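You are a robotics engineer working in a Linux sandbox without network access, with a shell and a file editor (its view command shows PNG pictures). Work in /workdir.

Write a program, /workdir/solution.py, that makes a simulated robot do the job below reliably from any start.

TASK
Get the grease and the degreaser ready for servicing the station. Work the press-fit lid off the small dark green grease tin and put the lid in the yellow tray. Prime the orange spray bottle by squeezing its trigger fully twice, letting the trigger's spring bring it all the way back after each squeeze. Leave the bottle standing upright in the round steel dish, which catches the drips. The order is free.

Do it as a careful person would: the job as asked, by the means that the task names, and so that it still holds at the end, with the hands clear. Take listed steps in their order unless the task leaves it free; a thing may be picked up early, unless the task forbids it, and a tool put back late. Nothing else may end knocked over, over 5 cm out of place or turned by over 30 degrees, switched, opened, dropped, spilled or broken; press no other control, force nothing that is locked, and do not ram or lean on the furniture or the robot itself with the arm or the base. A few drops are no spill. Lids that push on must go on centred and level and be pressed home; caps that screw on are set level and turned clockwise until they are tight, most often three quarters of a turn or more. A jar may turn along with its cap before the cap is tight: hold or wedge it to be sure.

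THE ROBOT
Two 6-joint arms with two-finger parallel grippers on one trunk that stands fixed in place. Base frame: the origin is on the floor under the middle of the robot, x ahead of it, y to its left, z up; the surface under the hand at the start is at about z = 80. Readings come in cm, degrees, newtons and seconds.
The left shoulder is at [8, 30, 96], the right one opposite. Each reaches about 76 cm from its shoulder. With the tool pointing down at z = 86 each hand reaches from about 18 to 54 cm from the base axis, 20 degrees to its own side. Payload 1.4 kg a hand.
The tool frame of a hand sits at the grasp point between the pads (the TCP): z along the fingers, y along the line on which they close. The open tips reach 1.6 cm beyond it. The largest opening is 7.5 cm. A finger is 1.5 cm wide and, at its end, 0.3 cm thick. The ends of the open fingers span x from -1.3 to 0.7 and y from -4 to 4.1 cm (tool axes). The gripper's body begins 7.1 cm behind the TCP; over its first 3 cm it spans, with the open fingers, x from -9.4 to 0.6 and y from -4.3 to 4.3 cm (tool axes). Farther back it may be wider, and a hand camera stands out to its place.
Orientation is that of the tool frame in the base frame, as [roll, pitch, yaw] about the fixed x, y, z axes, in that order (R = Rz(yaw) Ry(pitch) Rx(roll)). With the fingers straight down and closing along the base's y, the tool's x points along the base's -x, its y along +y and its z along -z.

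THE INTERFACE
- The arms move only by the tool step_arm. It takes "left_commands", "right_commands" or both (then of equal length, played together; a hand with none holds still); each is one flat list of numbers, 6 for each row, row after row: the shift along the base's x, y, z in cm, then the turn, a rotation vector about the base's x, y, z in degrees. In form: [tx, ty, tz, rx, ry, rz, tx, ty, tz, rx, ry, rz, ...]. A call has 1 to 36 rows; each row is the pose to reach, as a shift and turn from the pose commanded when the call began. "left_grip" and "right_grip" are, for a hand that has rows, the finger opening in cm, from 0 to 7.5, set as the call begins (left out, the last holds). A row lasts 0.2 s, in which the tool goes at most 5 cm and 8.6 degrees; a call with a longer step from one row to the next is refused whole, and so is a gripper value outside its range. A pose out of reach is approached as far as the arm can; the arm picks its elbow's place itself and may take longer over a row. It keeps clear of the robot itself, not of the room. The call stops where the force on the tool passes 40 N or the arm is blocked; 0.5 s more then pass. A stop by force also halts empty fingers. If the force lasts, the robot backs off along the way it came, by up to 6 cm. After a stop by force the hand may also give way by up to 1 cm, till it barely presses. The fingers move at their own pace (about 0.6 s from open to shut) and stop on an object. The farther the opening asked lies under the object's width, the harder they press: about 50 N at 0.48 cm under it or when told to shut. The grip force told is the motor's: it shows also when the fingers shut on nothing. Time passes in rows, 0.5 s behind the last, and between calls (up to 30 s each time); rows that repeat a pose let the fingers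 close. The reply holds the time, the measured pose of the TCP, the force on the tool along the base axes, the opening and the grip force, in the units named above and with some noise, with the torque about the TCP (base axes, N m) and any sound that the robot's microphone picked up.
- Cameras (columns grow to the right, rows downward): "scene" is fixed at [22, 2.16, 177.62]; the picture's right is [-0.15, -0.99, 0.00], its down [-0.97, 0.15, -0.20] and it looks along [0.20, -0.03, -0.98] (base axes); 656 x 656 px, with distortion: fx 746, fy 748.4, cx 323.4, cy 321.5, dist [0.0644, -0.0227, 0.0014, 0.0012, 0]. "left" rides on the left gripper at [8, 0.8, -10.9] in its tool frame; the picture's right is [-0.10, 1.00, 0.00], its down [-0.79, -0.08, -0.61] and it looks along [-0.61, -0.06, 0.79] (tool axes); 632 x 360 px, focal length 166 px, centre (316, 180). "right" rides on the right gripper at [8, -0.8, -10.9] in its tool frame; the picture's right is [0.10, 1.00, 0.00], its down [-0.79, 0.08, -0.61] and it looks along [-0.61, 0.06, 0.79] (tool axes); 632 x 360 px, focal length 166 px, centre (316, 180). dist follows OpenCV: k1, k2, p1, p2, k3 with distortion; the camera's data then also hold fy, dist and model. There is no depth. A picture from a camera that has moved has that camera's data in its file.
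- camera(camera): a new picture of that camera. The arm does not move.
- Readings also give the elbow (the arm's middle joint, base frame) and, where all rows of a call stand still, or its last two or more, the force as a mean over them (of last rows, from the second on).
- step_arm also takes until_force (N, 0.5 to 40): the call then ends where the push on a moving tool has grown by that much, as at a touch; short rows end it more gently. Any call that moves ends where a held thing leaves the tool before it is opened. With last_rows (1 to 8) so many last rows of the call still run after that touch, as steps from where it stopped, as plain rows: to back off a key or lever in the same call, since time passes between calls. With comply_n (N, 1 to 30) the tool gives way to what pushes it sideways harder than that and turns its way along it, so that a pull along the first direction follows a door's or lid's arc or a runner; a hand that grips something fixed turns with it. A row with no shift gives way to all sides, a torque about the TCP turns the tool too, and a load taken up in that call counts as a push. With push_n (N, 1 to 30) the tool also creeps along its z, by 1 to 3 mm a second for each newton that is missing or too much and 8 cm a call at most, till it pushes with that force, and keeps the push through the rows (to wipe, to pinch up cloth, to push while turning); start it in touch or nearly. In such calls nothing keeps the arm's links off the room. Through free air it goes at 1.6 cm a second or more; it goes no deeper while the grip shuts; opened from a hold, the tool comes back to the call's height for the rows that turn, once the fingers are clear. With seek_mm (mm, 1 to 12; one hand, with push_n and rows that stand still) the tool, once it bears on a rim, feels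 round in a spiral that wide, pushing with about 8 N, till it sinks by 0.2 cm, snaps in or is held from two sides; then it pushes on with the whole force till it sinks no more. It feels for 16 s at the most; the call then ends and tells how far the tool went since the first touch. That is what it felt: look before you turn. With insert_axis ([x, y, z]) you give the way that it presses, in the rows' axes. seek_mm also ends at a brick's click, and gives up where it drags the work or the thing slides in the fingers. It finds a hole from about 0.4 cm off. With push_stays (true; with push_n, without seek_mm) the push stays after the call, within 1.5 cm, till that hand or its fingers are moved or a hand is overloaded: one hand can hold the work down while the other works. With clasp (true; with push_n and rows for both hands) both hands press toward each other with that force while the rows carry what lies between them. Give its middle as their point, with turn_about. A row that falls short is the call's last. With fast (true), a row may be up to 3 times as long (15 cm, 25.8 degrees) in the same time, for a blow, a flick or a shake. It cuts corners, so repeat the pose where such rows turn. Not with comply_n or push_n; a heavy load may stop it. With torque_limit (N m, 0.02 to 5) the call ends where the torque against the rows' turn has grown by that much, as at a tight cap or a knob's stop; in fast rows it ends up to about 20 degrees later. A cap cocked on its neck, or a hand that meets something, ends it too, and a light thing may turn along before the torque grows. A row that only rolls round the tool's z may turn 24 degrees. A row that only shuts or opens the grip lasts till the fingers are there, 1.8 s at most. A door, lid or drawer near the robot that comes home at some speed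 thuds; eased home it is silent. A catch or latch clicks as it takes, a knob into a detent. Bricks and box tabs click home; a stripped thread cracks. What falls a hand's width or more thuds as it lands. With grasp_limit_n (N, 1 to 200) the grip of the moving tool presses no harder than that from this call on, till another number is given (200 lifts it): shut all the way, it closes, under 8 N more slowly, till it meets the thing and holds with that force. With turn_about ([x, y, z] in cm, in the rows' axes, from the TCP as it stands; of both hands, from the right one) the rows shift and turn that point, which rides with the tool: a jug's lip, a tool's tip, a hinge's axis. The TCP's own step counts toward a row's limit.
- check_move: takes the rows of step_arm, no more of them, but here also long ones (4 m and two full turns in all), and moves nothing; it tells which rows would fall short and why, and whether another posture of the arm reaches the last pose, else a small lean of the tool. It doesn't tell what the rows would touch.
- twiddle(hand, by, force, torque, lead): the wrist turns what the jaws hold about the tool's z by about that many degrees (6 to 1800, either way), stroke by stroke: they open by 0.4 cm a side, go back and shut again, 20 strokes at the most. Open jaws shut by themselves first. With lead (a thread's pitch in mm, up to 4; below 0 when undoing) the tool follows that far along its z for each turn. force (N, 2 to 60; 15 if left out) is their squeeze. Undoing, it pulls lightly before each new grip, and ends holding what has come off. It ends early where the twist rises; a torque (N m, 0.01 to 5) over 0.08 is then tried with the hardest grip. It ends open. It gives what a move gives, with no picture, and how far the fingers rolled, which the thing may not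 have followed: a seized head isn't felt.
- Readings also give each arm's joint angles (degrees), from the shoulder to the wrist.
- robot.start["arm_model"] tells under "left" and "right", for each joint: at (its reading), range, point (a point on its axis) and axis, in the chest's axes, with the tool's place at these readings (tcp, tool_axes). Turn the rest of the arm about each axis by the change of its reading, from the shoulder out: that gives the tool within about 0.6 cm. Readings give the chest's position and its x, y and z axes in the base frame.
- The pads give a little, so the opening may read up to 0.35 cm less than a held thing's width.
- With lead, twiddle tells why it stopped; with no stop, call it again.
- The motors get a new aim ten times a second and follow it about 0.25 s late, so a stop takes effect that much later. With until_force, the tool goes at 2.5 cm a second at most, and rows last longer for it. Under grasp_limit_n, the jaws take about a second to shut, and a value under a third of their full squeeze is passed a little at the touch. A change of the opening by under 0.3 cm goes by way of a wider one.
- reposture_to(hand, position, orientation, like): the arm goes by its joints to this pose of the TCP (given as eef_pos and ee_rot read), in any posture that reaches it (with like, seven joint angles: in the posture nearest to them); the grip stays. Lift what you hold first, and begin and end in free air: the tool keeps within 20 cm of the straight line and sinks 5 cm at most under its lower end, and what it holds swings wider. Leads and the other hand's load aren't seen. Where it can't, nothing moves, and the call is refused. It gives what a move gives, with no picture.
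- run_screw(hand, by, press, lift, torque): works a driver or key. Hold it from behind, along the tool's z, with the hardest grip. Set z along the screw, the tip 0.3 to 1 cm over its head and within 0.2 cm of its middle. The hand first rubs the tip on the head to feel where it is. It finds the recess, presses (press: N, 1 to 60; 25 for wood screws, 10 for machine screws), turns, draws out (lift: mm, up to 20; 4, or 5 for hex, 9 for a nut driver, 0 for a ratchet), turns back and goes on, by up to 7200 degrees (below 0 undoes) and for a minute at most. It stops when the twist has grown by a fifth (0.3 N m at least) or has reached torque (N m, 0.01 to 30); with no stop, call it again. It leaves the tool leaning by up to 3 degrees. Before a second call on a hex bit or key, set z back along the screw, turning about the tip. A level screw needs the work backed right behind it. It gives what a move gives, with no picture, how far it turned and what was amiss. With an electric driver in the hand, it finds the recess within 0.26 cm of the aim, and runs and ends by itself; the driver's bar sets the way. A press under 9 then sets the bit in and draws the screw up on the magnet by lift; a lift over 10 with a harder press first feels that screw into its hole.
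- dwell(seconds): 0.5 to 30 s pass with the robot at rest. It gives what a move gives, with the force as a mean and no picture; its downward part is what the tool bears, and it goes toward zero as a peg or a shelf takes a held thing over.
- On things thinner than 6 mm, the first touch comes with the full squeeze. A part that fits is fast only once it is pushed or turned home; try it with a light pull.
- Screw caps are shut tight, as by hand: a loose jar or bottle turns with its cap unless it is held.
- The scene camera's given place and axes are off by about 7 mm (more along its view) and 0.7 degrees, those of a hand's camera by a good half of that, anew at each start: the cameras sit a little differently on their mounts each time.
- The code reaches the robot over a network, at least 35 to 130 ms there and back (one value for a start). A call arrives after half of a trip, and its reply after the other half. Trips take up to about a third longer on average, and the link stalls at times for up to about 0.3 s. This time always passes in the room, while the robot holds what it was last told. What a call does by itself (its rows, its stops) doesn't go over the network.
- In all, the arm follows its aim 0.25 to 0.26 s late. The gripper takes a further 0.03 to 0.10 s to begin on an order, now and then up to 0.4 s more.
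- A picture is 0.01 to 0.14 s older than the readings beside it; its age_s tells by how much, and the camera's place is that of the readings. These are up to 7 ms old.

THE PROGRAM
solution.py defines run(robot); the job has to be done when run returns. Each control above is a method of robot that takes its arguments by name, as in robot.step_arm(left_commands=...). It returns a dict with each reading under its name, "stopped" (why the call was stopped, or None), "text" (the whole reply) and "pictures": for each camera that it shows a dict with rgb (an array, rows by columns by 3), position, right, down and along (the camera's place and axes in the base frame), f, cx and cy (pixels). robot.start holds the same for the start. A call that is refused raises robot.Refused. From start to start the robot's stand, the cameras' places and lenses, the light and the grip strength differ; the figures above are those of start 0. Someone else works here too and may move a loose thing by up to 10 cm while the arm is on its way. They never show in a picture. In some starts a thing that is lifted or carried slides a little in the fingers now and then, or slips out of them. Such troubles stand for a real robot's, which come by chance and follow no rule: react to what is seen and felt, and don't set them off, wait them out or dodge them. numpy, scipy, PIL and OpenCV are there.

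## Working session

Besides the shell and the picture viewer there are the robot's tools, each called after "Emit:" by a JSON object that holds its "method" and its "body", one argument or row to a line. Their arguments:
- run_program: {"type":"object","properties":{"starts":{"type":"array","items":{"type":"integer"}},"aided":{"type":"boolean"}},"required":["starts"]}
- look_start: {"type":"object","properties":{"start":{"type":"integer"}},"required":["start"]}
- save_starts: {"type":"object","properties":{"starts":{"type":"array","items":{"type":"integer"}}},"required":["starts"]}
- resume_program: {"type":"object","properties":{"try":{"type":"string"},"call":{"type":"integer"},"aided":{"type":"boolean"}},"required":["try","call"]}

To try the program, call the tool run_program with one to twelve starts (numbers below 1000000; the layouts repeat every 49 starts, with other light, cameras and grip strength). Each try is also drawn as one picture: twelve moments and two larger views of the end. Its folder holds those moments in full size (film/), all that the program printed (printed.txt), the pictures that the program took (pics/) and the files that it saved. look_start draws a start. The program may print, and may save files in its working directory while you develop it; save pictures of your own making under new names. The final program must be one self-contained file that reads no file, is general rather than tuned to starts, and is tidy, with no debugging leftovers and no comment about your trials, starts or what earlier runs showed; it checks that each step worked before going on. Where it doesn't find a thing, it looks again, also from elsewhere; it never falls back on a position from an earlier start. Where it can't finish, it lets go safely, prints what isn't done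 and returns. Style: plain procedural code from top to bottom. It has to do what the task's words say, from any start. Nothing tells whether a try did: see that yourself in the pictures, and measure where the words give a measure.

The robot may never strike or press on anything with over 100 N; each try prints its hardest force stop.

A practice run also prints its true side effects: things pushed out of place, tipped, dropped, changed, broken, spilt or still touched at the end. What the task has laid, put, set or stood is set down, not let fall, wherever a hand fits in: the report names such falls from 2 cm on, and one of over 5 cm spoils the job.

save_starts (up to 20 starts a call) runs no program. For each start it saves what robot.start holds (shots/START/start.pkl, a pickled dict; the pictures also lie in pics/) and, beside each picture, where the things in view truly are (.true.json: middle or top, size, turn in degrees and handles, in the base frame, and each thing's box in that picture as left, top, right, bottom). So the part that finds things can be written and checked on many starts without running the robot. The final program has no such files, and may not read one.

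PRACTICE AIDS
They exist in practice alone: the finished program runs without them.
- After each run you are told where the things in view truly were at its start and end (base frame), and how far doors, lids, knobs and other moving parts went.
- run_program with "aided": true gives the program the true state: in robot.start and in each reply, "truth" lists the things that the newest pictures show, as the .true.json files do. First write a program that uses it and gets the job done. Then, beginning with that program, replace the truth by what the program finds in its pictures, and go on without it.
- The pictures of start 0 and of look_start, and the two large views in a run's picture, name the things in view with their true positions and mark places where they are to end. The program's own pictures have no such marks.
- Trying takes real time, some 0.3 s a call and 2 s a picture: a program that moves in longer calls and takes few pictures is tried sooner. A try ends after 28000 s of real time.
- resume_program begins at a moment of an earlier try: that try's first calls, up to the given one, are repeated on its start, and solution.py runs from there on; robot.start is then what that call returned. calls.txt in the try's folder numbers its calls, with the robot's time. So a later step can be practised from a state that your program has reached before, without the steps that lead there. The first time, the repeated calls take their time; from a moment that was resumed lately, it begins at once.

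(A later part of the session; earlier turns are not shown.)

Emit:
{"method": "run_program", "body": {
  "starts": [144,145,146,147,148,149,150,151,152,153,154,155]
}}

```text
start 144: the program ran to its end; ended at 292 s after 274 calls; force stops 0; side effects: none; picture: runs/060_start144/film.png
truly, at the start (base frame, cm): grease tin middle [53.2, 9.0, 82.5], turned -90.0 degrees; degreaser bottle trigger middle [50.2, -1.1, 98.0], turned to -0.0 degrees (shut 0.0, open 20.0); degreaser bottle middle [50.2, -4.2, 91.2], turned -90.0 degrees; parts dish top [53.0, -21.0, 81.4], turned -90.0 degrees; reject tray middle [51.0, 23.0, 80.6], turned -90.0 degrees; steel parts dish middle [53.0, -21.0, 82.1], turned -90.0 degrees; grease tin lid middle [53.2, 9.0, 84.8], turned -90.0 degrees; spare end cap middle [71.5, 28.7, 80.7], turned -90.0 degrees; wide-bore cylinder body middle [71.6, 35.5, 81.5], turned 82.0 degrees; spare end cap middle [71.5, 23.7, 80.7], turned -90.0 degrees; wide-bore cylinder body middle [71.4, 40.4, 81.5], turned -136.0 degrees; wide-bore cylinder body middle [71.5, 45.7, 81.5], turned 46.0 degrees; upper coils middle [76.5, 29.9, 81.7], slid to 0.0 (shut 0.0, open 0.8); upper coils middle [76.5, 27.5, 81.7], slid to 0.0 (shut 0.0, open 0.8); coil spring middle [76.5, 29.9, 80.9], turned 153.0 degrees; coil spring middle [76.5, 27.5, 80.9], turned -12.0 degrees
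truly, at the end (base frame, cm): grease tin middle [53.1, 9.1, 82.5], turned -89.0 degrees; degreaser bottle trigger middle [52.5, -17.2, 99.4], turned to -0.0 degrees (shut 0.0, open 20.0); degreaser bottle middle [52.5, -20.3, 92.6], turned -89.0 degrees; grease tin lid middle [51.5, 22.2, 80.8], turned -62.0 degrees; reject tray middle [51.0, 22.4, 80.6], turned -90.0 degrees; steel parts dish middle [53.0, -21.0, 82.1], turned -90.0 degrees; wide-bore cylinder body middle [71.6, 35.5, 81.5], turned 82.0 degrees; wide-bore cylinder body middle [71.4, 40.4, 81.5], turned -136.0 degrees; spare end cap middle [71.5, 28.7, 80.7], turned -90.0 degrees
truly, parts that move: degreaser bottle trigger turns from 0 (shut) to 20 (open) degrees: -0 at the start, -0 to 20 on the way, -0 at the end; upper coils slides from 0 (shut) to 8 (open) mm: 0 at the start, 0 to 0 on the way, 0 at the end; spring feeder slide slides from 0 (shut) to 66 (open) mm: 0 at the start, 0 to 0 on the way, 0 at the end
The job is done.

start 145: the program ran to its end; ended at 271 s after 253 calls; force stops 0; side effects: none; picture: runs/060_start145/film.png
truly, at the start (base frame, cm): grease tin middle [53.2, 9.0, 82.5], turned -90.0 degrees; degreaser bottle trigger middle [50.2, -1.1, 98.0], turned to -0.0 degrees (shut 0.0, open 20.0); degreaser bottle middle [50.2, -4.2, 91.2], turned -90.0 degrees; parts dish top [53.0, -21.0, 81.4], turned -90.0 degrees; reject tray middle [51.0, 23.0, 80.6], turned -90.0 degrees; steel parts dish middle [53.0, -21.0, 82.1], turned -90.0 degrees; grease tin lid middle [53.2, 9.0, 84.8], turned -90.0 degrees; spare end cap middle [71.5, 28.7, 80.7], turned -90.0 degrees; wide-bore cylinder body middle [71.6, 35.5, 81.5], turned 82.0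 degrees; spare end cap middle [71.5, 23.7, 80.7], turned -90.0 degrees; wide-bore cylinder body middle [71.4, 40.4, 81.5], turned -136.0 degrees; wide-bore cylinder body middle [71.5, 45.7, 81.5], turned 46.0 degrees; upper coils middle [76.5, 29.9, 81.7], slid to 0.0 (shut 0.0, open 0.8); upper coils middle [76.5, 27.5, 81.7], slid to 0.0 (shut 0.0, open 0.8); coil spring middle [76.5, 29.9, 80.9], turned 153.0 degrees; coil spring middle [76.5, 27.5, 80.9], turned -12.0 degrees
truly, at the end (base frame, cm): grease tin middle [53.1, 8.9, 82.5], turned -90.0 degrees; degreaser bottle trigger middle [52.8, -17.1, 99.4], turned to -0.0 degrees (shut 0.0, open 20.0); degreaser bottle middle [52.8, -20.1, 92.6], turned -89.0 degrees; grease tin lid middle [51.6, 23.1, 80.8], turned -66.0 degrees; reject tray middle [51.0, 23.0, 80.6], turned -90.0 degrees; steel parts dish middle [53.0, -21.0, 82.1], turned -90.0 degrees; wide-bore cylinder body middle [71.6, 35.5, 81.5], turned 82.0 degrees; wide-bore cylinder body middle [71.4, 40.4, 81.5], turned -136.0 degrees; spare end cap middle [71.5, 28.7, 80.7], turned -90.0 degrees
truly, parts that move: degreaser bottle trigger turns from 0 (shut) to 20 (open) degrees: -0 at the start, -0 to 20 on the way, -0 at the end; upper coils slides from 0 (shut) to 8 (open) mm: 0 at the start, 0 to 0 on the way, 0 at the end; spring feeder slide slides from 0 (shut) to 66 (open) mm: 0 at the start, 0 to 0 on the way, 0 at the end
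The job is done.

start 146: the program ran to its end; ended at 246 s after 219 calls; force stops 0; side effects: none; picture: runs/060_start146/film.png
truly, at the start (base frame, cm): grease tin middle [53.2, 9.0, 82.5], turned -90.0 degrees; degreaser bottle trigger middle [50.2, -1.1, 98.0], turned to -0.0 degrees (shut 0.0, open 20.0); degreaser bottle middle [50.2, -4.2, 91.2], turned -90.0 degrees; parts dish top [53.0, -21.0, 81.4], turned -90.0 degrees; reject tray middle [51.0, 23.0, 80.6], turned -90.0 degrees; steel parts dish middle [53.0, -21.0, 82.1], turned -90.0 degrees; grease tin lid middle [53.2, 9.0, 84.8], turned -90.0 degrees; spare end cap middle [71.5, 28.7, 80.7], turned -90.0 degrees; wide-bore cylinder body middle [71.6, 35.5, 81.5], turned 82.0 degrees; spare end cap middle [71.5, 23.7, 80.7], turned -90.0 degrees; wide-bore cylinder body middle [71.4, 40.4, 81.5], turned -136.0 degrees; wide-bore cylinder body middle [71.5, 45.7, 81.5], turned 46.0 degrees; upper coils middle [76.5, 29.9, 81.7], slid to 0.0 (shut 0.0, open 0.8); upper coils middle [76.5, 27.5, 81.7], slid to 0.0 (shut 0.0, open 0.8); coil spring middle [76.5, 29.9, 80.9], turned 153.0 degrees; coil spring middle [76.5, 27.5, 80.9], turned -12.0 degrees
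truly, at the end (base frame, cm): grease tin middle [53.2, 8.8, 82.5], turned -94.0 degrees; degreaser bottle trigger middle [53.0, -17.0, 99.4], turned to -0.0 degrees (shut 0.0, open 20.0); degreaser bottle middle [52.9, -20.1, 92.6], turned -92.0 degrees; reject tray middle [51.0, 23.0, 80.6], turned -90.0 degrees; grease tin lid middle [51.8, 23.1, 80.8], turned -61.0 degrees; steel parts dish middle [53.0, -21.0, 82.1], turned -90.0 degrees; wide-bore cylinder body middle [71.6, 35.5, 81.5], turned 82.0 degrees; wide-bore cylinder body middle [71.4, 40.4, 81.5], turned -136.0 degrees; spare end cap middle [71.5, 28.7, 80.7], turned -90.0 degrees
truly, parts that move: degreaser bottle trigger turns from 0 (shut) to 20 (open) degrees: -0 at the start, -0 to 20 on the way, -0 at the end; upper coils slides from 0 (shut) to 8 (open) mm: 0 at the start, 0 to 0 on the way, 0 at the end; spring feeder slide slides from 0 (shut) to 66 (open) mm: 0 at the start, 0 to 0 on the way, 0 at the end
The job is done.

start 147: the program ran to its end; ended at 260 s after 234 calls; force stops 0; side effects: none; picture: runs/060_start147/film.png
truly, at the start (base frame, cm): grease tin middle [48.2, 9.0, 82.5], turned -90.0 degrees; degreaser bottle trigger middle [45.2, -1.1, 98.0], turned to -0.0 degrees (shut 0.0, open 20.0); degreaser bottle middle [45.2, -4.2, 91.2], turned -90.0 degrees; parts dish top [48.0, -21.0, 81.4], turned -90.0 degrees; reject tray middle [46.0, 23.0, 80.6], turned -90.0 degrees; steel parts dish middle [48.0, -21.0, 82.1], turned -90.0 degrees; grease tin lid middle [48.2, 9.0, 84.8], turned -90.0 degrees; spare end cap middle [66.5, 28.7, 80.7], turned -90.0 degrees; wide-bore cylinder body middle [66.6, 35.5, 81.5], turned 82.0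 degrees; spare end cap middle [66.5, 23.7, 80.7], turned -90.0 degrees; wide-bore cylinder body middle [66.4, 40.4, 81.5], turned -136.0 degrees; wide-bore cylinder body middle [66.5, 45.7, 81.5], turned 46.0 degrees; upper coils middle [71.5, 29.9, 81.7], slid to 0.0 (shut 0.0, open 0.8); upper coils middle [71.5, 27.5, 81.7], slid to 0.0 (shut 0.0, open 0.8); coil spring middle [71.5, 29.9, 80.9], turned 153.0 degrees; coil spring middle [71.5, 27.5, 80.9], turned -12.0 degrees
truly, at the end (base frame, cm): grease tin middle [48.2, 8.8, 82.5], turned -91.0 degrees; degreaser bottle trigger middle [48.4, -18.0, 99.4], turned to -0.0 degrees (shut 0.0, open 20.0); degreaser bottle middle [48.3, -21.1, 92.6], turned -91.0 degrees; grease tin lid middle [45.2, 23.7, 80.8], turned -62.0 degrees; reject tray middle [46.1, 23.4, 80.6], turned -90.0 degrees; steel parts dish middle [48.0, -21.0, 82.1], turned -90.0 degrees; wide-bore cylinder body middle [66.6, 35.5, 81.5], turned 82.0 degrees; wide-bore cylinder body middle [66.4, 40.4, 81.5], turned -136.0 degrees; spare end cap middle [66.5, 28.7, 80.7], turned -90.0 degrees; spare end cap middle [66.5, 23.7, 80.7], turned -90.0 degrees; wide-bore cylinder body middle [66.5, 45.7, 81.5], turned 46.0 degrees; wide-bore cylinder body middle [66.5, 50.3, 81.5], turned -99.0 degrees; narrow-bore cylinder body middle [71.6, 35.3, 81.5], turned -42.0 degrees; upper coils middle [71.5, 29.9, 81.7], slid to 0.0 (shut 0.0, open 0.8); upper coils middle [71.5, 27.5, 81.7], slid to 0.0 (shut 0.0, open 0.8)
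truly, parts that move: degreaser bottle trigger turns from 0 (shut) to 20 (open) degrees: -0 at the start, -0 to 20 on the way, -0 at the end; upper coils slides from 0 (shut) to 8 (open) mm: 0 at the start, 0 to 0 on the way, 0 at the end; spring feeder slide slides from 0 (shut) to 66 (open) mm: 0 at the start, 0 to 0 on the way, 0 at the end
The job is done.

start 148: the program ran to its end; ended at 252 s after 228 calls; force stops 0; side effects: none; picture: runs/060_start148/film.png
truly, at the start (base frame, cm): grease tin middle [53.2, 4.0, 82.5], turned -90.0 degrees; degreaser bottle trigger middle [50.2, -6.1, 98.0], turned to -0.0 degrees (shut 0.0, open 20.0); degreaser bottle middle [50.2, -9.2, 91.2], turned -90.0 degrees; parts dish top [53.0, -26.0, 81.4], turned -90.0 degrees; steel parts dish middle [53.0, -26.0, 82.1], turned -90.0 degrees; reject tray middle [51.0, 18.0, 80.6], turned -90.0 degrees; grease tin lid middle [53.2, 4.0, 84.8], turned -90.0 degrees; wide-bore cylinder body middle [71.6, 30.5, 81.5], turned 82.0 degrees; wide-bore cylinder body middle [71.4, 35.4, 81.5], turned -136.0 degrees; spare end cap middle [71.5, 23.7, 80.7], turned -90.0 degrees; wide-bore cylinder body middle [71.5, 40.7, 81.5], turned 46.0 degrees; spare end cap middle [71.5, 18.7, 80.7], turned -90.0 degrees; wide-bore cylinder body middle [71.5, 45.3, 81.5], turned -99.0 degrees; narrow-bore cylinder body middle [76.6, 30.3, 81.5], turned -42.0 degrees; upper coils middle [76.5, 24.9, 81.7], slid to 0.0 (shut 0.0, open 0.8); coil spring middle [76.5, 24.9, 80.9], turned 153.0 degrees
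truly, at the end (base frame, cm): grease tin middle [53.5, 4.1, 82.5], turned -90.0 degrees; degreaser bottle trigger middle [51.8, -22.4, 99.4], turned to -0.0 degrees (shut 0.0, open 20.0); degreaser bottle middle [52.2, -25.4, 92.6], turned -81.0 degrees; steel parts dish middle [53.0, -26.0, 82.1], turned -90.0 degrees; grease tin lid middle [50.6, 18.7, 80.8], turned -62.0 degrees; reject tray middle [51.0, 18.0, 80.6], turned -90.0 degrees; wide-bore cylinder body middle [71.4, 35.4, 81.5], turned -136.0 degrees; wide-bore cylinder body middle [71.6, 30.5, 81.5], turned 82.0 degrees; wide-bore cylinder body middle [71.5, 40.7, 81.5], turned 46.0 degrees
truly, parts that move: degreaser bottle trigger turns from 0 (shut) to 20 (open) degrees: -0 at the start, -0 to 20 on the way, -0 at the end; upper coils slides from 0 (shut) to 8 (open) mm: 0 at the start, 0 to 0 on the way, 0 at the end; spring feeder slide slides from 0 (shut) to 66 (open) mm: 0 at the start, 0 to 0 on the way, 0 at the end
The job is done.

start 149: the program ran to its end; ended at 252 s after 232 calls; force stops 0; side effects: none; picture: runs/060_start149/film.png
truly, at the start (base frame, cm): grease tin middle [48.2, 4.0, 82.5], turned -90.0 degrees; degreaser bottle trigger middle [45.2, -6.1, 98.0], turned to -0.0 degrees (shut 0.0, open 20.0); degreaser bottle middle [45.2, -9.2, 91.2], turned -90.0 degrees; parts dish top [48.0, -26.0, 81.4], turned -90.0 degrees; steel parts dish middle [48.0, -26.0, 82.1], turned -90.0 degrees; reject tray middle [46.0, 18.0, 80.6], turned -90.0 degrees; grease tin lid middle [48.2, 4.0, 84.8], turned -90.0 degrees; wide-bore cylinder body middle [66.6, 30.5, 81.5], turned 82.0 degrees; wide-bore cylinder body middle [66.4, 35.4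, 81.5], turned -136.0 degrees; spare end cap middle [66.5, 23.7, 80.7], turned -90.0 degrees; wide-bore cylinder body middle [66.5, 40.7, 81.5], turned 46.0 degrees; spare end cap middle [66.5, 18.7, 80.7], turned -90.0 degrees; wide-bore cylinder body middle [66.5, 45.3, 81.5], turned -99.0 degrees; narrow-bore cylinder body middle [71.6, 30.3, 81.5], turned -42.0 degrees; upper coils middle [71.5, 24.9, 81.7], slid to 0.0 (shut 0.0, open 0.8); coil spring middle [71.5, 24.9, 80.9], turned 153.0 degrees
truly, at the end (base frame, cm): grease tin middle [48.3, 3.9, 82.5], turned -91.0 degrees; degreaser bottle trigger middle [47.3, -20.5, 99.4], turned to -0.0 degrees (shut 0.0, open 20.0); degreaser bottle middle [47.5, -23.6, 92.6], turned -87.0 degrees; parts dish top [48.0, -26.0, 81.4], turned -90.0 degrees; steel parts dish middle [48.0, -26.0, 82.1], turned -90.0 degrees; grease tin lid middle [46.0, 18.2, 80.8], turned -66.0 degrees; reject tray middle [46.0, 18.0, 80.6], turned -90.0 degrees; wide-bore cylinder body middle [66.4, 35.4, 81.5], turned -136.0 degrees; wide-bore cylinder body middle [66.6, 30.5, 81.5], turned 82.0 degrees; wide-bore cylinder body middle [66.5, 40.7, 81.5], turned 46.0 degrees; spare end cap middle [66.5, 23.7, 80.7], turned -90.0 degrees; spare end cap middle [66.5, 18.7, 80.7], turned -90.0 degrees; narrow-bore cylinder body middle [71.5, 35.6, 81.5], turned 164.0 degrees; narrow-bore cylinder body middle [71.6, 30.3, 81.5], turned -42.0 degrees; narrow-bore cylinder body middle [71.7, 40.5, 81.5], turned -116.0 degrees
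truly, parts that move: degreaser bottle trigger turns from 0 (shut) to 20 (open) degrees: -0 at the start, -0 to 20 on the way, -0 at the end; upper coils slides from 0 (shut) to 8 (open) mm: 0 at the start, 0 to 0 on the way, 0 at the end; spring feeder slide slides from 0 (shut) to 66 (open) mm: 0 at the start, 0 to 0 on the way, 0 at the end
The job is done.

start 150: the program ran to its end; ended at 260 s after 240 calls; force stops 0; side effects: none; picture: runs/060_start150/film.png
truly, at the start (base frame, cm): grease tin middle [58.2, 9.0, 82.5], turned -90.0 degrees; degreaser bottle trigger middle [55.2, -1.1, 98.0], turned to -0.0 degrees (shut 0.0, open 20.0); degreaser bottle middle [55.2, -4.2, 91.2], turned -90.0 degrees; parts dish top [58.0, -21.0, 81.4], turned -90.0 degrees; reject tray middle [56.0, 23.0, 80.6], turned -90.0 degrees; steel parts dish middle [58.0, -21.0, 82.1], turned -90.0 degrees; grease tin lid middle [58.2, 9.0, 84.8], turned -90.0 degrees; spare end cap middle [76.5, 28.7, 80.7], turned -90.0 degrees; wide-bore cylinder body middle [76.6, 35.5, 81.5], turned 82.0 degrees; spare end cap middle [76.5, 23.7, 80.7], turned -90.0 degrees; wide-bore cylinder body middle [76.4, 40.4, 81.5], turned -136.0 degrees; wide-bore cylinder body middle [76.5, 45.7, 81.5], turned 46.0 degrees; upper coils middle [81.5, 29.9, 81.7], slid to 0.0 (shut 0.0, open 0.8); upper coils middle [81.5, 27.5, 81.7], slid to 0.0 (shut 0.0, open 0.8); wide-bore cylinder body middle [76.5, 50.3, 81.5], turned -99.0 degrees; coil spring middle [81.5, 29.9, 80.9], turned 153.0 degrees
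truly, at the end (base frame, cm): grease tin middle [58.5, 9.0, 82.5], turned -90.0 degrees; degreaser bottle trigger middle [58.0, -15.6, 99.4], turned to -0.0 degrees (shut 0.0, open 20.0); degreaser bottle middle [57.9, -18.6, 92.6], turned -91.0 degrees; steel parts dish middle [58.0, -21.0, 82.1], turned -90.0 degrees; grease tin lid middle [56.6, 23.2, 80.8], turned -60.0 degrees; reject tray middle [56.0, 23.0, 80.6], turned -90.0 degrees
truly, parts that move: degreaser bottle trigger turns from 0 (shut) to 20 (open) degrees: -0 at the start, -0 to 20 on the way, -0 at the end; upper coils slides from 0 (shut) to 8 (open) mm: 0 at the start, 0 to 0 on the way, 0 at the end; spring feeder slide slides from 0 (shut) to 66 (open) mm: 0 at the start, 0 to 0 on the way, 0 at the end
The job is done.

start 151: the program ran to its end; ended at 261 s after 231 calls; force stops 0; side effects: none; picture: runs/060_start151/film.png
truly, at the start (base frame, cm): grease tin middle [53.2, 14.0, 82.5], turned -90.0 degrees; degreaser bottle trigger middle [50.2, 3.9, 98.0], turned to -0.0 degrees (shut 0.0, open 20.0); degreaser bottle middle [50.2, 0.8, 91.2], turned -90.0 degrees; parts dish top [53.0, -16.0, 81.4], turned -90.0 degrees; reject tray middle [51.0, 28.0, 80.6], turned -90.0 degrees; steel parts dish middle [53.0, -16.0, 82.1], turned -90.0 degrees; grease tin lid middle [53.2, 14.0, 84.8], turned -90.0 degrees; wide-bore cylinder body middle [71.4, 45.4, 81.5], turned -136.0 degrees; tray of spare parts middle [76.5, 31.2, 80.6], turned -90.0 degrees; wide-bore cylinder body middle [71.5, 50.7, 81.5], turned 46.0 degrees; wide-bore cylinder body middle [71.5, 55.3, 81.5], turned -99.0 degrees; tray of empty bodies middle [76.5, 48.0, 80.6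], turned -90.0 degrees; wide plastic piston middle [81.4, 33.7, 81.2], turned -90.0 degrees; narrow-bore cylinder body middle [76.7, 50.5, 81.5], turned -116.0 degrees; wide-bore cylinder body middle [81.4, 40.5, 81.5], turned -115.0 degrees
truly, at the end (base frame, cm): grease tin middle [53.3, 14.0, 82.5], turned -90.0 degrees; degreaser bottle trigger middle [52.7, -11.5, 99.4], turned to -0.0 degrees (shut 0.0, open 20.0); degreaser bottle middle [52.8, -14.6, 92.6], turned -90.0 degrees; grease tin lid middle [51.4, 27.7, 80.8], turned -59.0 degrees; reject tray middle [51.0, 28.1, 80.6], turned -90.0 degrees; steel parts dish middle [53.0, -16.0, 82.1], turned -90.0 degrees; spare end cap middle [71.5, 33.7, 80.7], turned -90.0 degrees; wide-bore cylinder body middle [71.6, 40.5, 81.5], turned 82.0 degrees; spare end cap middle [71.5, 28.7, 80.7], turned -90.0 degrees
truly, parts that move: degreaser bottle trigger turns from 0 (shut) to 20 (open) degrees: -0 at the start, -0 to 20 on the way, -0 at the end; upper coils slides from 0 (shut) to 8 (open) mm: 0 at the start, 0 to 0 on the way, 0 at the end; spring feeder slide slides from 0 (shut) to 66 (open) mm: 0 at the start, 0 to 0 on the way, 0 at the end
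The job is done.

start 152: the program ran to its end; ended at 243 s after 215 calls; force stops 0; side effects: none; picture: runs/060_start152/film.png
truly, at the start (base frame, cm): grease tin middle [53.2, 9.0, 82.5], turned -90.0 degrees; degreaser bottle trigger middle [50.2, -1.1, 98.0], turned to -0.0 degrees (shut 0.0, open 20.0); degreaser bottle middle [50.2, -4.2, 91.2], turned -90.0 degrees; parts dish top [53.0, -21.0, 81.4], turned -90.0 degrees; reject tray middle [51.0, 23.0, 80.6], turned -90.0 degrees; steel parts dish middle [53.0, -21.0, 82.1], turned -90.0 degrees; grease tin lid middle [53.2, 9.0, 84.8], turned -90.0 degrees; spare end cap middle [71.5, 28.7, 80.7], turned -90.0 degrees; wide-bore cylinder body middle [71.6, 35.5, 81.5], turned 82.0 degrees; spare end cap middle [71.5, 23.7, 80.7], turned -90.0 degrees; wide-bore cylinder body middle [71.4, 40.4, 81.5], turned -136.0 degrees; wide-bore cylinder body middle [71.5, 45.7, 81.5], turned 46.0 degrees; upper coils middle [76.5, 29.9, 81.7], slid to 0.0 (shut 0.0, open 0.8); upper coils middle [76.5, 27.5, 81.7], slid to 0.0 (shut 0.0, open 0.8); coil spring middle [76.5, 29.9, 80.9], turned 153.0 degrees; coil spring middle [76.5, 27.5, 80.9], turned -12.0 degrees
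truly, at the end (base frame, cm): grease tin middle [53.3, 9.0, 82.5], turned -90.0 degrees; degreaser bottle trigger middle [52.6, -16.8, 99.4], turned to -0.0 degrees (shut 0.0, open 20.0); degreaser bottle middle [52.7, -19.9, 92.6], turned -89.0 degrees; parts dish top [53.0, -21.0, 81.4], turned -90.0 degrees; grease tin lid middle [51.1, 22.5, 80.8], turned -62.0 degrees; reject tray middle [50.9, 22.4, 80.6], turned -90.0 degrees; steel parts dish middle [53.0, -21.0, 82.1], turned -90.0 degrees; wide-bore cylinder body middle [71.6, 35.5, 81.5], turned 82.0 degrees; wide-bore cylinder body middle [71.4, 40.4, 81.5], turned -136.0 degrees; spare end cap middle [71.5, 28.7, 80.7], turned -90.0 degrees
truly, parts that move: degreaser bottle trigger turns from 0 (shut) to 20 (open) degrees: -0 at the start, -0 to 20 on the way, -0 at the end; upper coils slides from 0 (shut) to 8 (open) mm: 0 at the start, 0 to 0 on the way, 0 at the end; spring feeder slide slides from 0 (shut) to 66 (open) mm: 0 at the start, 0 to 0 on the way, 0 at the end
The job is done.

start 153: the program ran to its end; ended at 253 s after 230 calls; force stops 0; side effects: none; picture: runs/060_start153/film.png
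truly, at the start (base frame, cm): grease tin middle [48.2, 9.0, 82.5], turned -90.0 degrees; degreaser bottle trigger middle [45.2, -1.1, 98.0], turned to -0.0 degrees (shut 0.0, open 20.0); degreaser bottle middle [45.2, -4.2, 91.2], turned -90.0 degrees; parts dish top [48.0, -21.0, 81.4], turned -90.0 degrees; reject tray middle [46.0, 23.0, 80.6], turned -90.0 degrees; steel parts dish middle [48.0, -21.0, 82.1], turned -90.0 degrees; grease tin lid middle [48.2, 9.0, 84.8], turned -90.0 degrees; spare end cap middle [66.5, 28.7, 80.7], turned -90.0 degrees; wide-bore cylinder body middle [66.6, 35.5, 81.5], turned 82.0 degrees; spare end cap middle [66.5, 23.7, 80.7], turned -90.0 degrees; wide-bore cylinder body middle [66.4, 40.4, 81.5], turned -136.0 degrees; wide-bore cylinder body middle [66.5, 45.7, 81.5], turned 46.0 degrees; upper coils middle [71.5, 29.9, 81.7], slid to 0.0 (shut 0.0, open 0.8); upper coils middle [71.5, 27.5, 81.7], slid to 0.0 (shut 0.0, open 0.8); coil spring middle [71.5, 29.9, 80.9], turned 153.0 degrees; coil spring middle [71.5, 27.5, 80.9], turned -12.0 degrees
truly, at the end (base frame, cm): grease tin middle [48.2, 9.0, 82.5], turned -91.0 degrees; degreaser bottle trigger middle [47.5, -16.0, 99.4], turned to -0.0 degrees (shut 0.0, open 20.0); degreaser bottle middle [47.5, -19.0, 92.6], turned -90.0 degrees; grease tin lid middle [46.3, 22.4, 80.8], turned -63.0 degrees; reject tray middle [46.0, 22.4, 80.6], turned -90.0 degrees; steel parts dish middle [48.0, -21.0, 82.1], turned -90.0 degrees; wide-bore cylinder body middle [66.6, 35.5, 81.5], turned 82.0 degrees; wide-bore cylinder body middle [66.4, 40.4, 81.5], turned -136.0 degrees; spare end cap middle [66.5, 28.7, 80.7], turned -90.0 degrees; spare end cap middle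 [66.5, 23.7, 80.7], turned -90.0 degrees; narrow-bore cylinder body middle [71.6, 35.3, 81.5], turned -42.0 degrees; upper coils middle [71.5, 29.9, 81.7], slid to 0.0 (shut 0.0, open 0.8); upper coils middle [71.5, 27.5, 81.7], slid to 0.0 (shut 0.0, open 0.8); coil spring middle [71.5, 29.9, 80.9], turned 153.0 degrees; narrow-bore cylinder body middle [71.5, 40.6, 81.5], turned 164.0 degrees; coil spring middle [71.5, 27.5, 80.9], turned -12.0 degrees
truly, parts that move: degreaser bottle trigger turns from 0 (shut) to 20 (open) degrees: -0 at the start, -0 to 20 on the way, -0 at the end; upper coils slides from 0 (shut) to 8 (open) mm: 0 at the start, 0 to 0 on the way, 0 at the end; spring feeder slide slides from 0 (shut) to 66 (open) mm: 0 at the start, 0 to 0 on the way, 0 at the end
The job is done.

start 154: the program ran to its end; ended at 235 s after 209 calls; force stops 0; side effects: none; picture: runs/060_start154/film.png
truly, at the start (base frame, cm): grease tin middle [53.2, 4.0, 82.5], turned -90.0 degrees; degreaser bottle trigger middle [50.2, -6.1, 98.0], turned to -0.0 degrees (shut 0.0, open 20.0); degreaser bottle middle [50.2, -9.2, 91.2], turned -90.0 degrees; parts dish top [53.0, -26.0, 81.4], turned -90.0 degrees; steel parts dish middle [53.0, -26.0, 82.1], turned -90.0 degrees; reject tray middle [51.0, 18.0, 80.6], turned -90.0 degrees; grease tin lid middle [53.2, 4.0, 84.8], turned -90.0 degrees; wide-bore cylinder body middle [71.6, 30.5, 81.5], turned 82.0 degrees; wide-bore cylinder body middle [71.4, 35.4, 81.5], turned -136.0 degrees; spare end cap middle [71.5, 23.7, 80.7], turned -90.0 degrees; wide-bore cylinder body middle [71.5, 40.7, 81.5], turned 46.0 degrees; spare end cap middle [71.5, 18.7, 80.7], turned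 -90.0 degrees; wide-bore cylinder body middle [71.5, 45.3, 81.5], turned -99.0 degrees; narrow-bore cylinder body middle [76.6, 30.3, 81.5], turned -42.0 degrees; upper coils middle [76.5, 24.9, 81.7], slid to 0.0 (shut 0.0, open 0.8); coil spring middle [76.5, 24.9, 80.9], turned 153.0 degrees
truly, at the end (base frame, cm): grease tin middle [53.2, 3.9, 82.5], turned -91.0 degrees; degreaser bottle trigger middle [52.8, -22.2, 99.4], turned to -0.0 degrees (shut 0.0, open 20.0); degreaser bottle middle [52.8, -25.3, 92.6], turned -89.0 degrees; steel parts dish middle [53.0, -26.0, 82.1], turned -90.0 degrees; grease tin lid middle [51.0, 18.5, 80.8], turned -64.0 degrees; reject tray middle [51.1, 18.5, 80.6], turned -90.0 degrees; wide-bore cylinder body middle [71.4, 35.4, 81.5], turned -136.0 degrees
truly, parts that move: degreaser bottle trigger turns from 0 (shut) to 20 (open) degrees: -0 at the start, -0 to 20 on the way, -0 at the end; upper coils slides from 0 (shut) to 8 (open) mm: 0 at the start, 0 to 0 on the way, 0 at the end; spring feeder slide slides from 0 (shut) to 66 (open) mm: 0 at the start, 0 to 0 on the way, 0 at the end
The job is done.

start 155: the program ran to its end; ended at 283 s after 270 calls; force stops 0; side effects: none; picture: runs/060_start155/film.png
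truly, at the start (base frame, cm): grease tin middle [48.2, 4.0, 82.5], turned -90.0 degrees; degreaser bottle trigger middle [45.2, -6.1, 98.0], turned to -0.0 degrees (shut 0.0, open 20.0); degreaser bottle middle [45.2, -9.2, 91.2], turned -90.0 degrees; parts dish top [48.0, -26.0, 81.4], turned -90.0 degrees; steel parts dish middle [48.0, -26.0, 82.1], turned -90.0 degrees; reject tray middle [46.0, 18.0, 80.6], turned -90.0 degrees; grease tin lid middle [48.2, 4.0, 84.8], turned -90.0 degrees; wide-bore cylinder body middle [66.6, 30.5, 81.5], turned 82.0 degrees; wide-bore cylinder body middle [66.4, 35.4, 81.5], turned -136.0 degrees; spare end cap middle [66.5, 23.7, 80.7], turned -90.0 degrees; wide-bore cylinder body middle [66.5, 40.7, 81.5], turned 46.0 degrees; spare end cap middle [66.5, 18.7, 80.7], turned -90.0 degrees; wide-bore cylinder body middle [66.5, 45.3, 81.5], turned -99.0 degrees; narrow-bore cylinder body middle [71.6, 30.3, 81.5], turned -42.0 degrees; upper coils middle [71.5, 24.9, 81.7], slid to 0.0 (shut 0.0, open 0.8); coil spring middle [71.5, 24.9, 80.9], turned 153.0 degrees
truly, at the end (base frame, cm): grease tin middle [48.4, 3.9, 82.5], turned -97.0 degrees; degreaser bottle trigger middle [48.4, -21.9, 99.4], turned to -0.0 degrees (shut 0.0, open 20.0); degreaser bottle middle [48.3, -25.0, 92.6], turned -90.0 degrees; steel parts dish middle [48.0, -26.0, 82.1], turned -90.0 degrees; grease tin lid middle [46.3, 17.2, 80.8], turned -75.0 degrees; reject tray middle [45.8, 17.4, 80.6], turned -90.0 degrees; wide-bore cylinder body middle [66.4, 35.4, 81.5], turned -136.0 degrees; wide-bore cylinder body middle [66.6, 30.5, 81.5], turned 82.0 degrees; wide-bore cylinder body middle [66.5, 40.7, 81.5], turned 46.0 degrees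; spare end cap middle [66.5, 23.7, 80.7], turned -90.0 degrees; spare end cap middle [66.5, 18.7, 80.7], turned -90.0 degrees; narrow-bore cylinder body middle [71.5, 35.6, 81.5], turned 164.0 degrees; narrow-bore cylinder body middle [71.6, 30.3, 81.5], turned -42.0 degrees; narrow-bore cylinder body middle [71.7, 40.5, 81.5], turned -116.0 degrees; tray of empty bodies middle [71.5, 38.0, 80.6], turned -90.0 degrees; upper coils middle [71.5, 24.9, 81.7], slid to 0.0 (shut 0.0, open 0.8)
truly, parts that move: degreaser bottle trigger turns from 0 (shut) to 20 (open) degrees: -0 at the start, -0 to 20 on the way, -0 at the end; upper coils slides from 0 (shut) to 8 (open) mm: 0 at the start, 0 to 0 on the way, 0 at the end; spring feeder slide slides from 0 (shut) to 66 (open) mm: 0 at the start, 0 to 0 on the way, 0 at the end
Starting a step anew: the tin slipped out of the left hand
The job is done.
```

View /workdir/runs/060_start155/film.png

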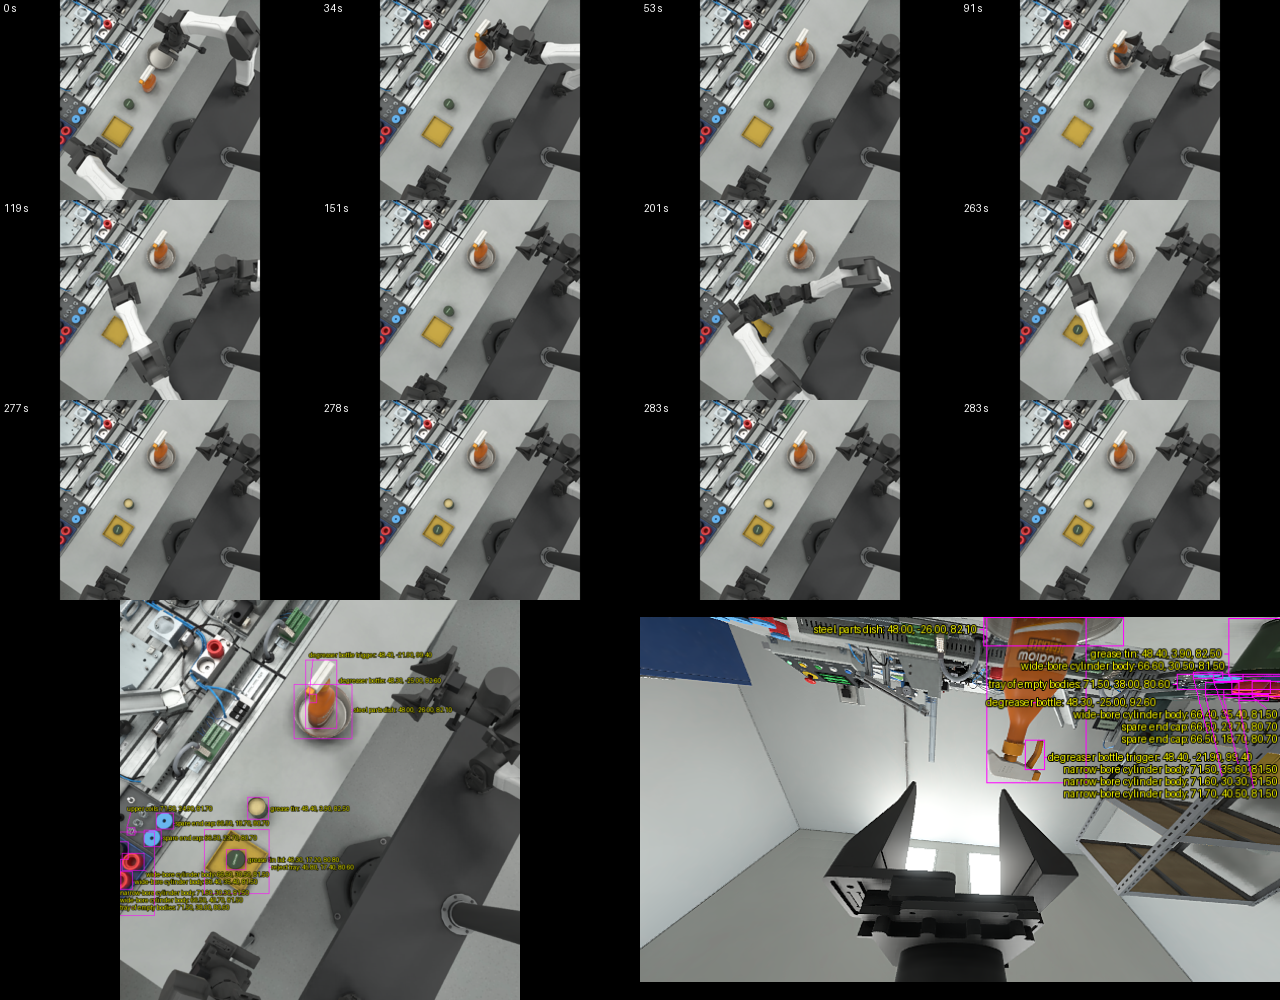

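```bash
cd /workdir; cmp solution.py runs/060_start155/solution.py && echo same; grep -n "^import\|^from" solution.py; grep -n "#" solution.py | cut -c1-150; head -12 runs/060_start155/calls.txt; ls runs/060_start155
```

```text
same
6:import re
8:import cv2
9:import numpy as np
10:from scipy.optimize import least_squares
11:from scipy.spatial.transform import Rotation
17:# Shapes
43:# Each model is a list of convex parts, with its origin under its middle. The bottle sprays along its x.
63:# Round things as two circles, each with its height and radius.
68:# Pictures
367:# Arms and hand cameras
369:now = {}      # the latest readings
370:aims = {}     # each hand's commanded pose
371:mounts = {}   # each hand camera's place and axes in its tool frame
372:cargo = {}    # the name of the thing that each hand holds
373:hold = {}     # that thing's pose in the tool frame
419:    if sagged:  # the command has fallen back to where the trailing tool was
540:# Finding things
548:# What has been done, where the things in the hands are to be put down, and how the cameras' and arms' places differ.
592:    elif thing == "fallen tin":  # only near its place, because the station has green parts of that size
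596:    elif thing == "lid":  # by its round edge, because upside down it shows hardly any green
660:# The bottle
662:# A grasp on the bottle: the tips how far to the nozzle's side, how high and how far past its middle, and how far
663:# the fingers point down. Pointing down keeps the loaded wrist off its stop, but brings the blades near the head.
726:    for lean in (0, 3, 6, 9, 12):  # where the wrist meets its stop, the bottle has to come down leaning away
759:    lead = -0.8 * rot[:, 0] * [1, 1, 0]  # squeezing draws the bottle back by this
799:        finally:  # a full stroke counts even if the finger then slides off the trigger
812:# The tin
814:# A grasp on the tin or the lid: heading and tilt in its frame, the tips' height, and how far they pass its axis.
817:WIDER_THAN_BODY = 4.47  # an opening that only a grip on the lid exceeds
818:HAND_OVER_WIDTH = 6.0  # opened wider, the left fingers would touch the right hand
842:    if thing == "lid":  # it is so low that the fingertips have to rest on what it lies on
887:    if abs(tips[0]) > 1.4 or tips[2] > 4.7:  # the tin has slid too far for a good hold on its lid
976:        by_its_top = red > green  # the grease is tan
983:    turn_tin_to(robot, home, ahead @ turn([0, 12, 0]))  # more upright, the camera would meet the bench
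1070:# The job
1072:# Each step, with the one that has to be done before it. The bottle goes first: it stands in the right hand's way.
1152:        for _ in range(2):  # the second round checks that everything still holds
1 0.1 s camera
2 0.5 s camera
3 2.4 s step_arm
4 3.8 s step_arm
5 6.4 s step_arm
6 6.5 s camera
7 6.7 s camera
8 10.6 s step_arm
9 10.7 s camera
10 12.1 s camera
11 14.1 s step_arm
12 14.9 s step_arm
calls.txt
film
film.png
pics
printed.txt
solution.py
```

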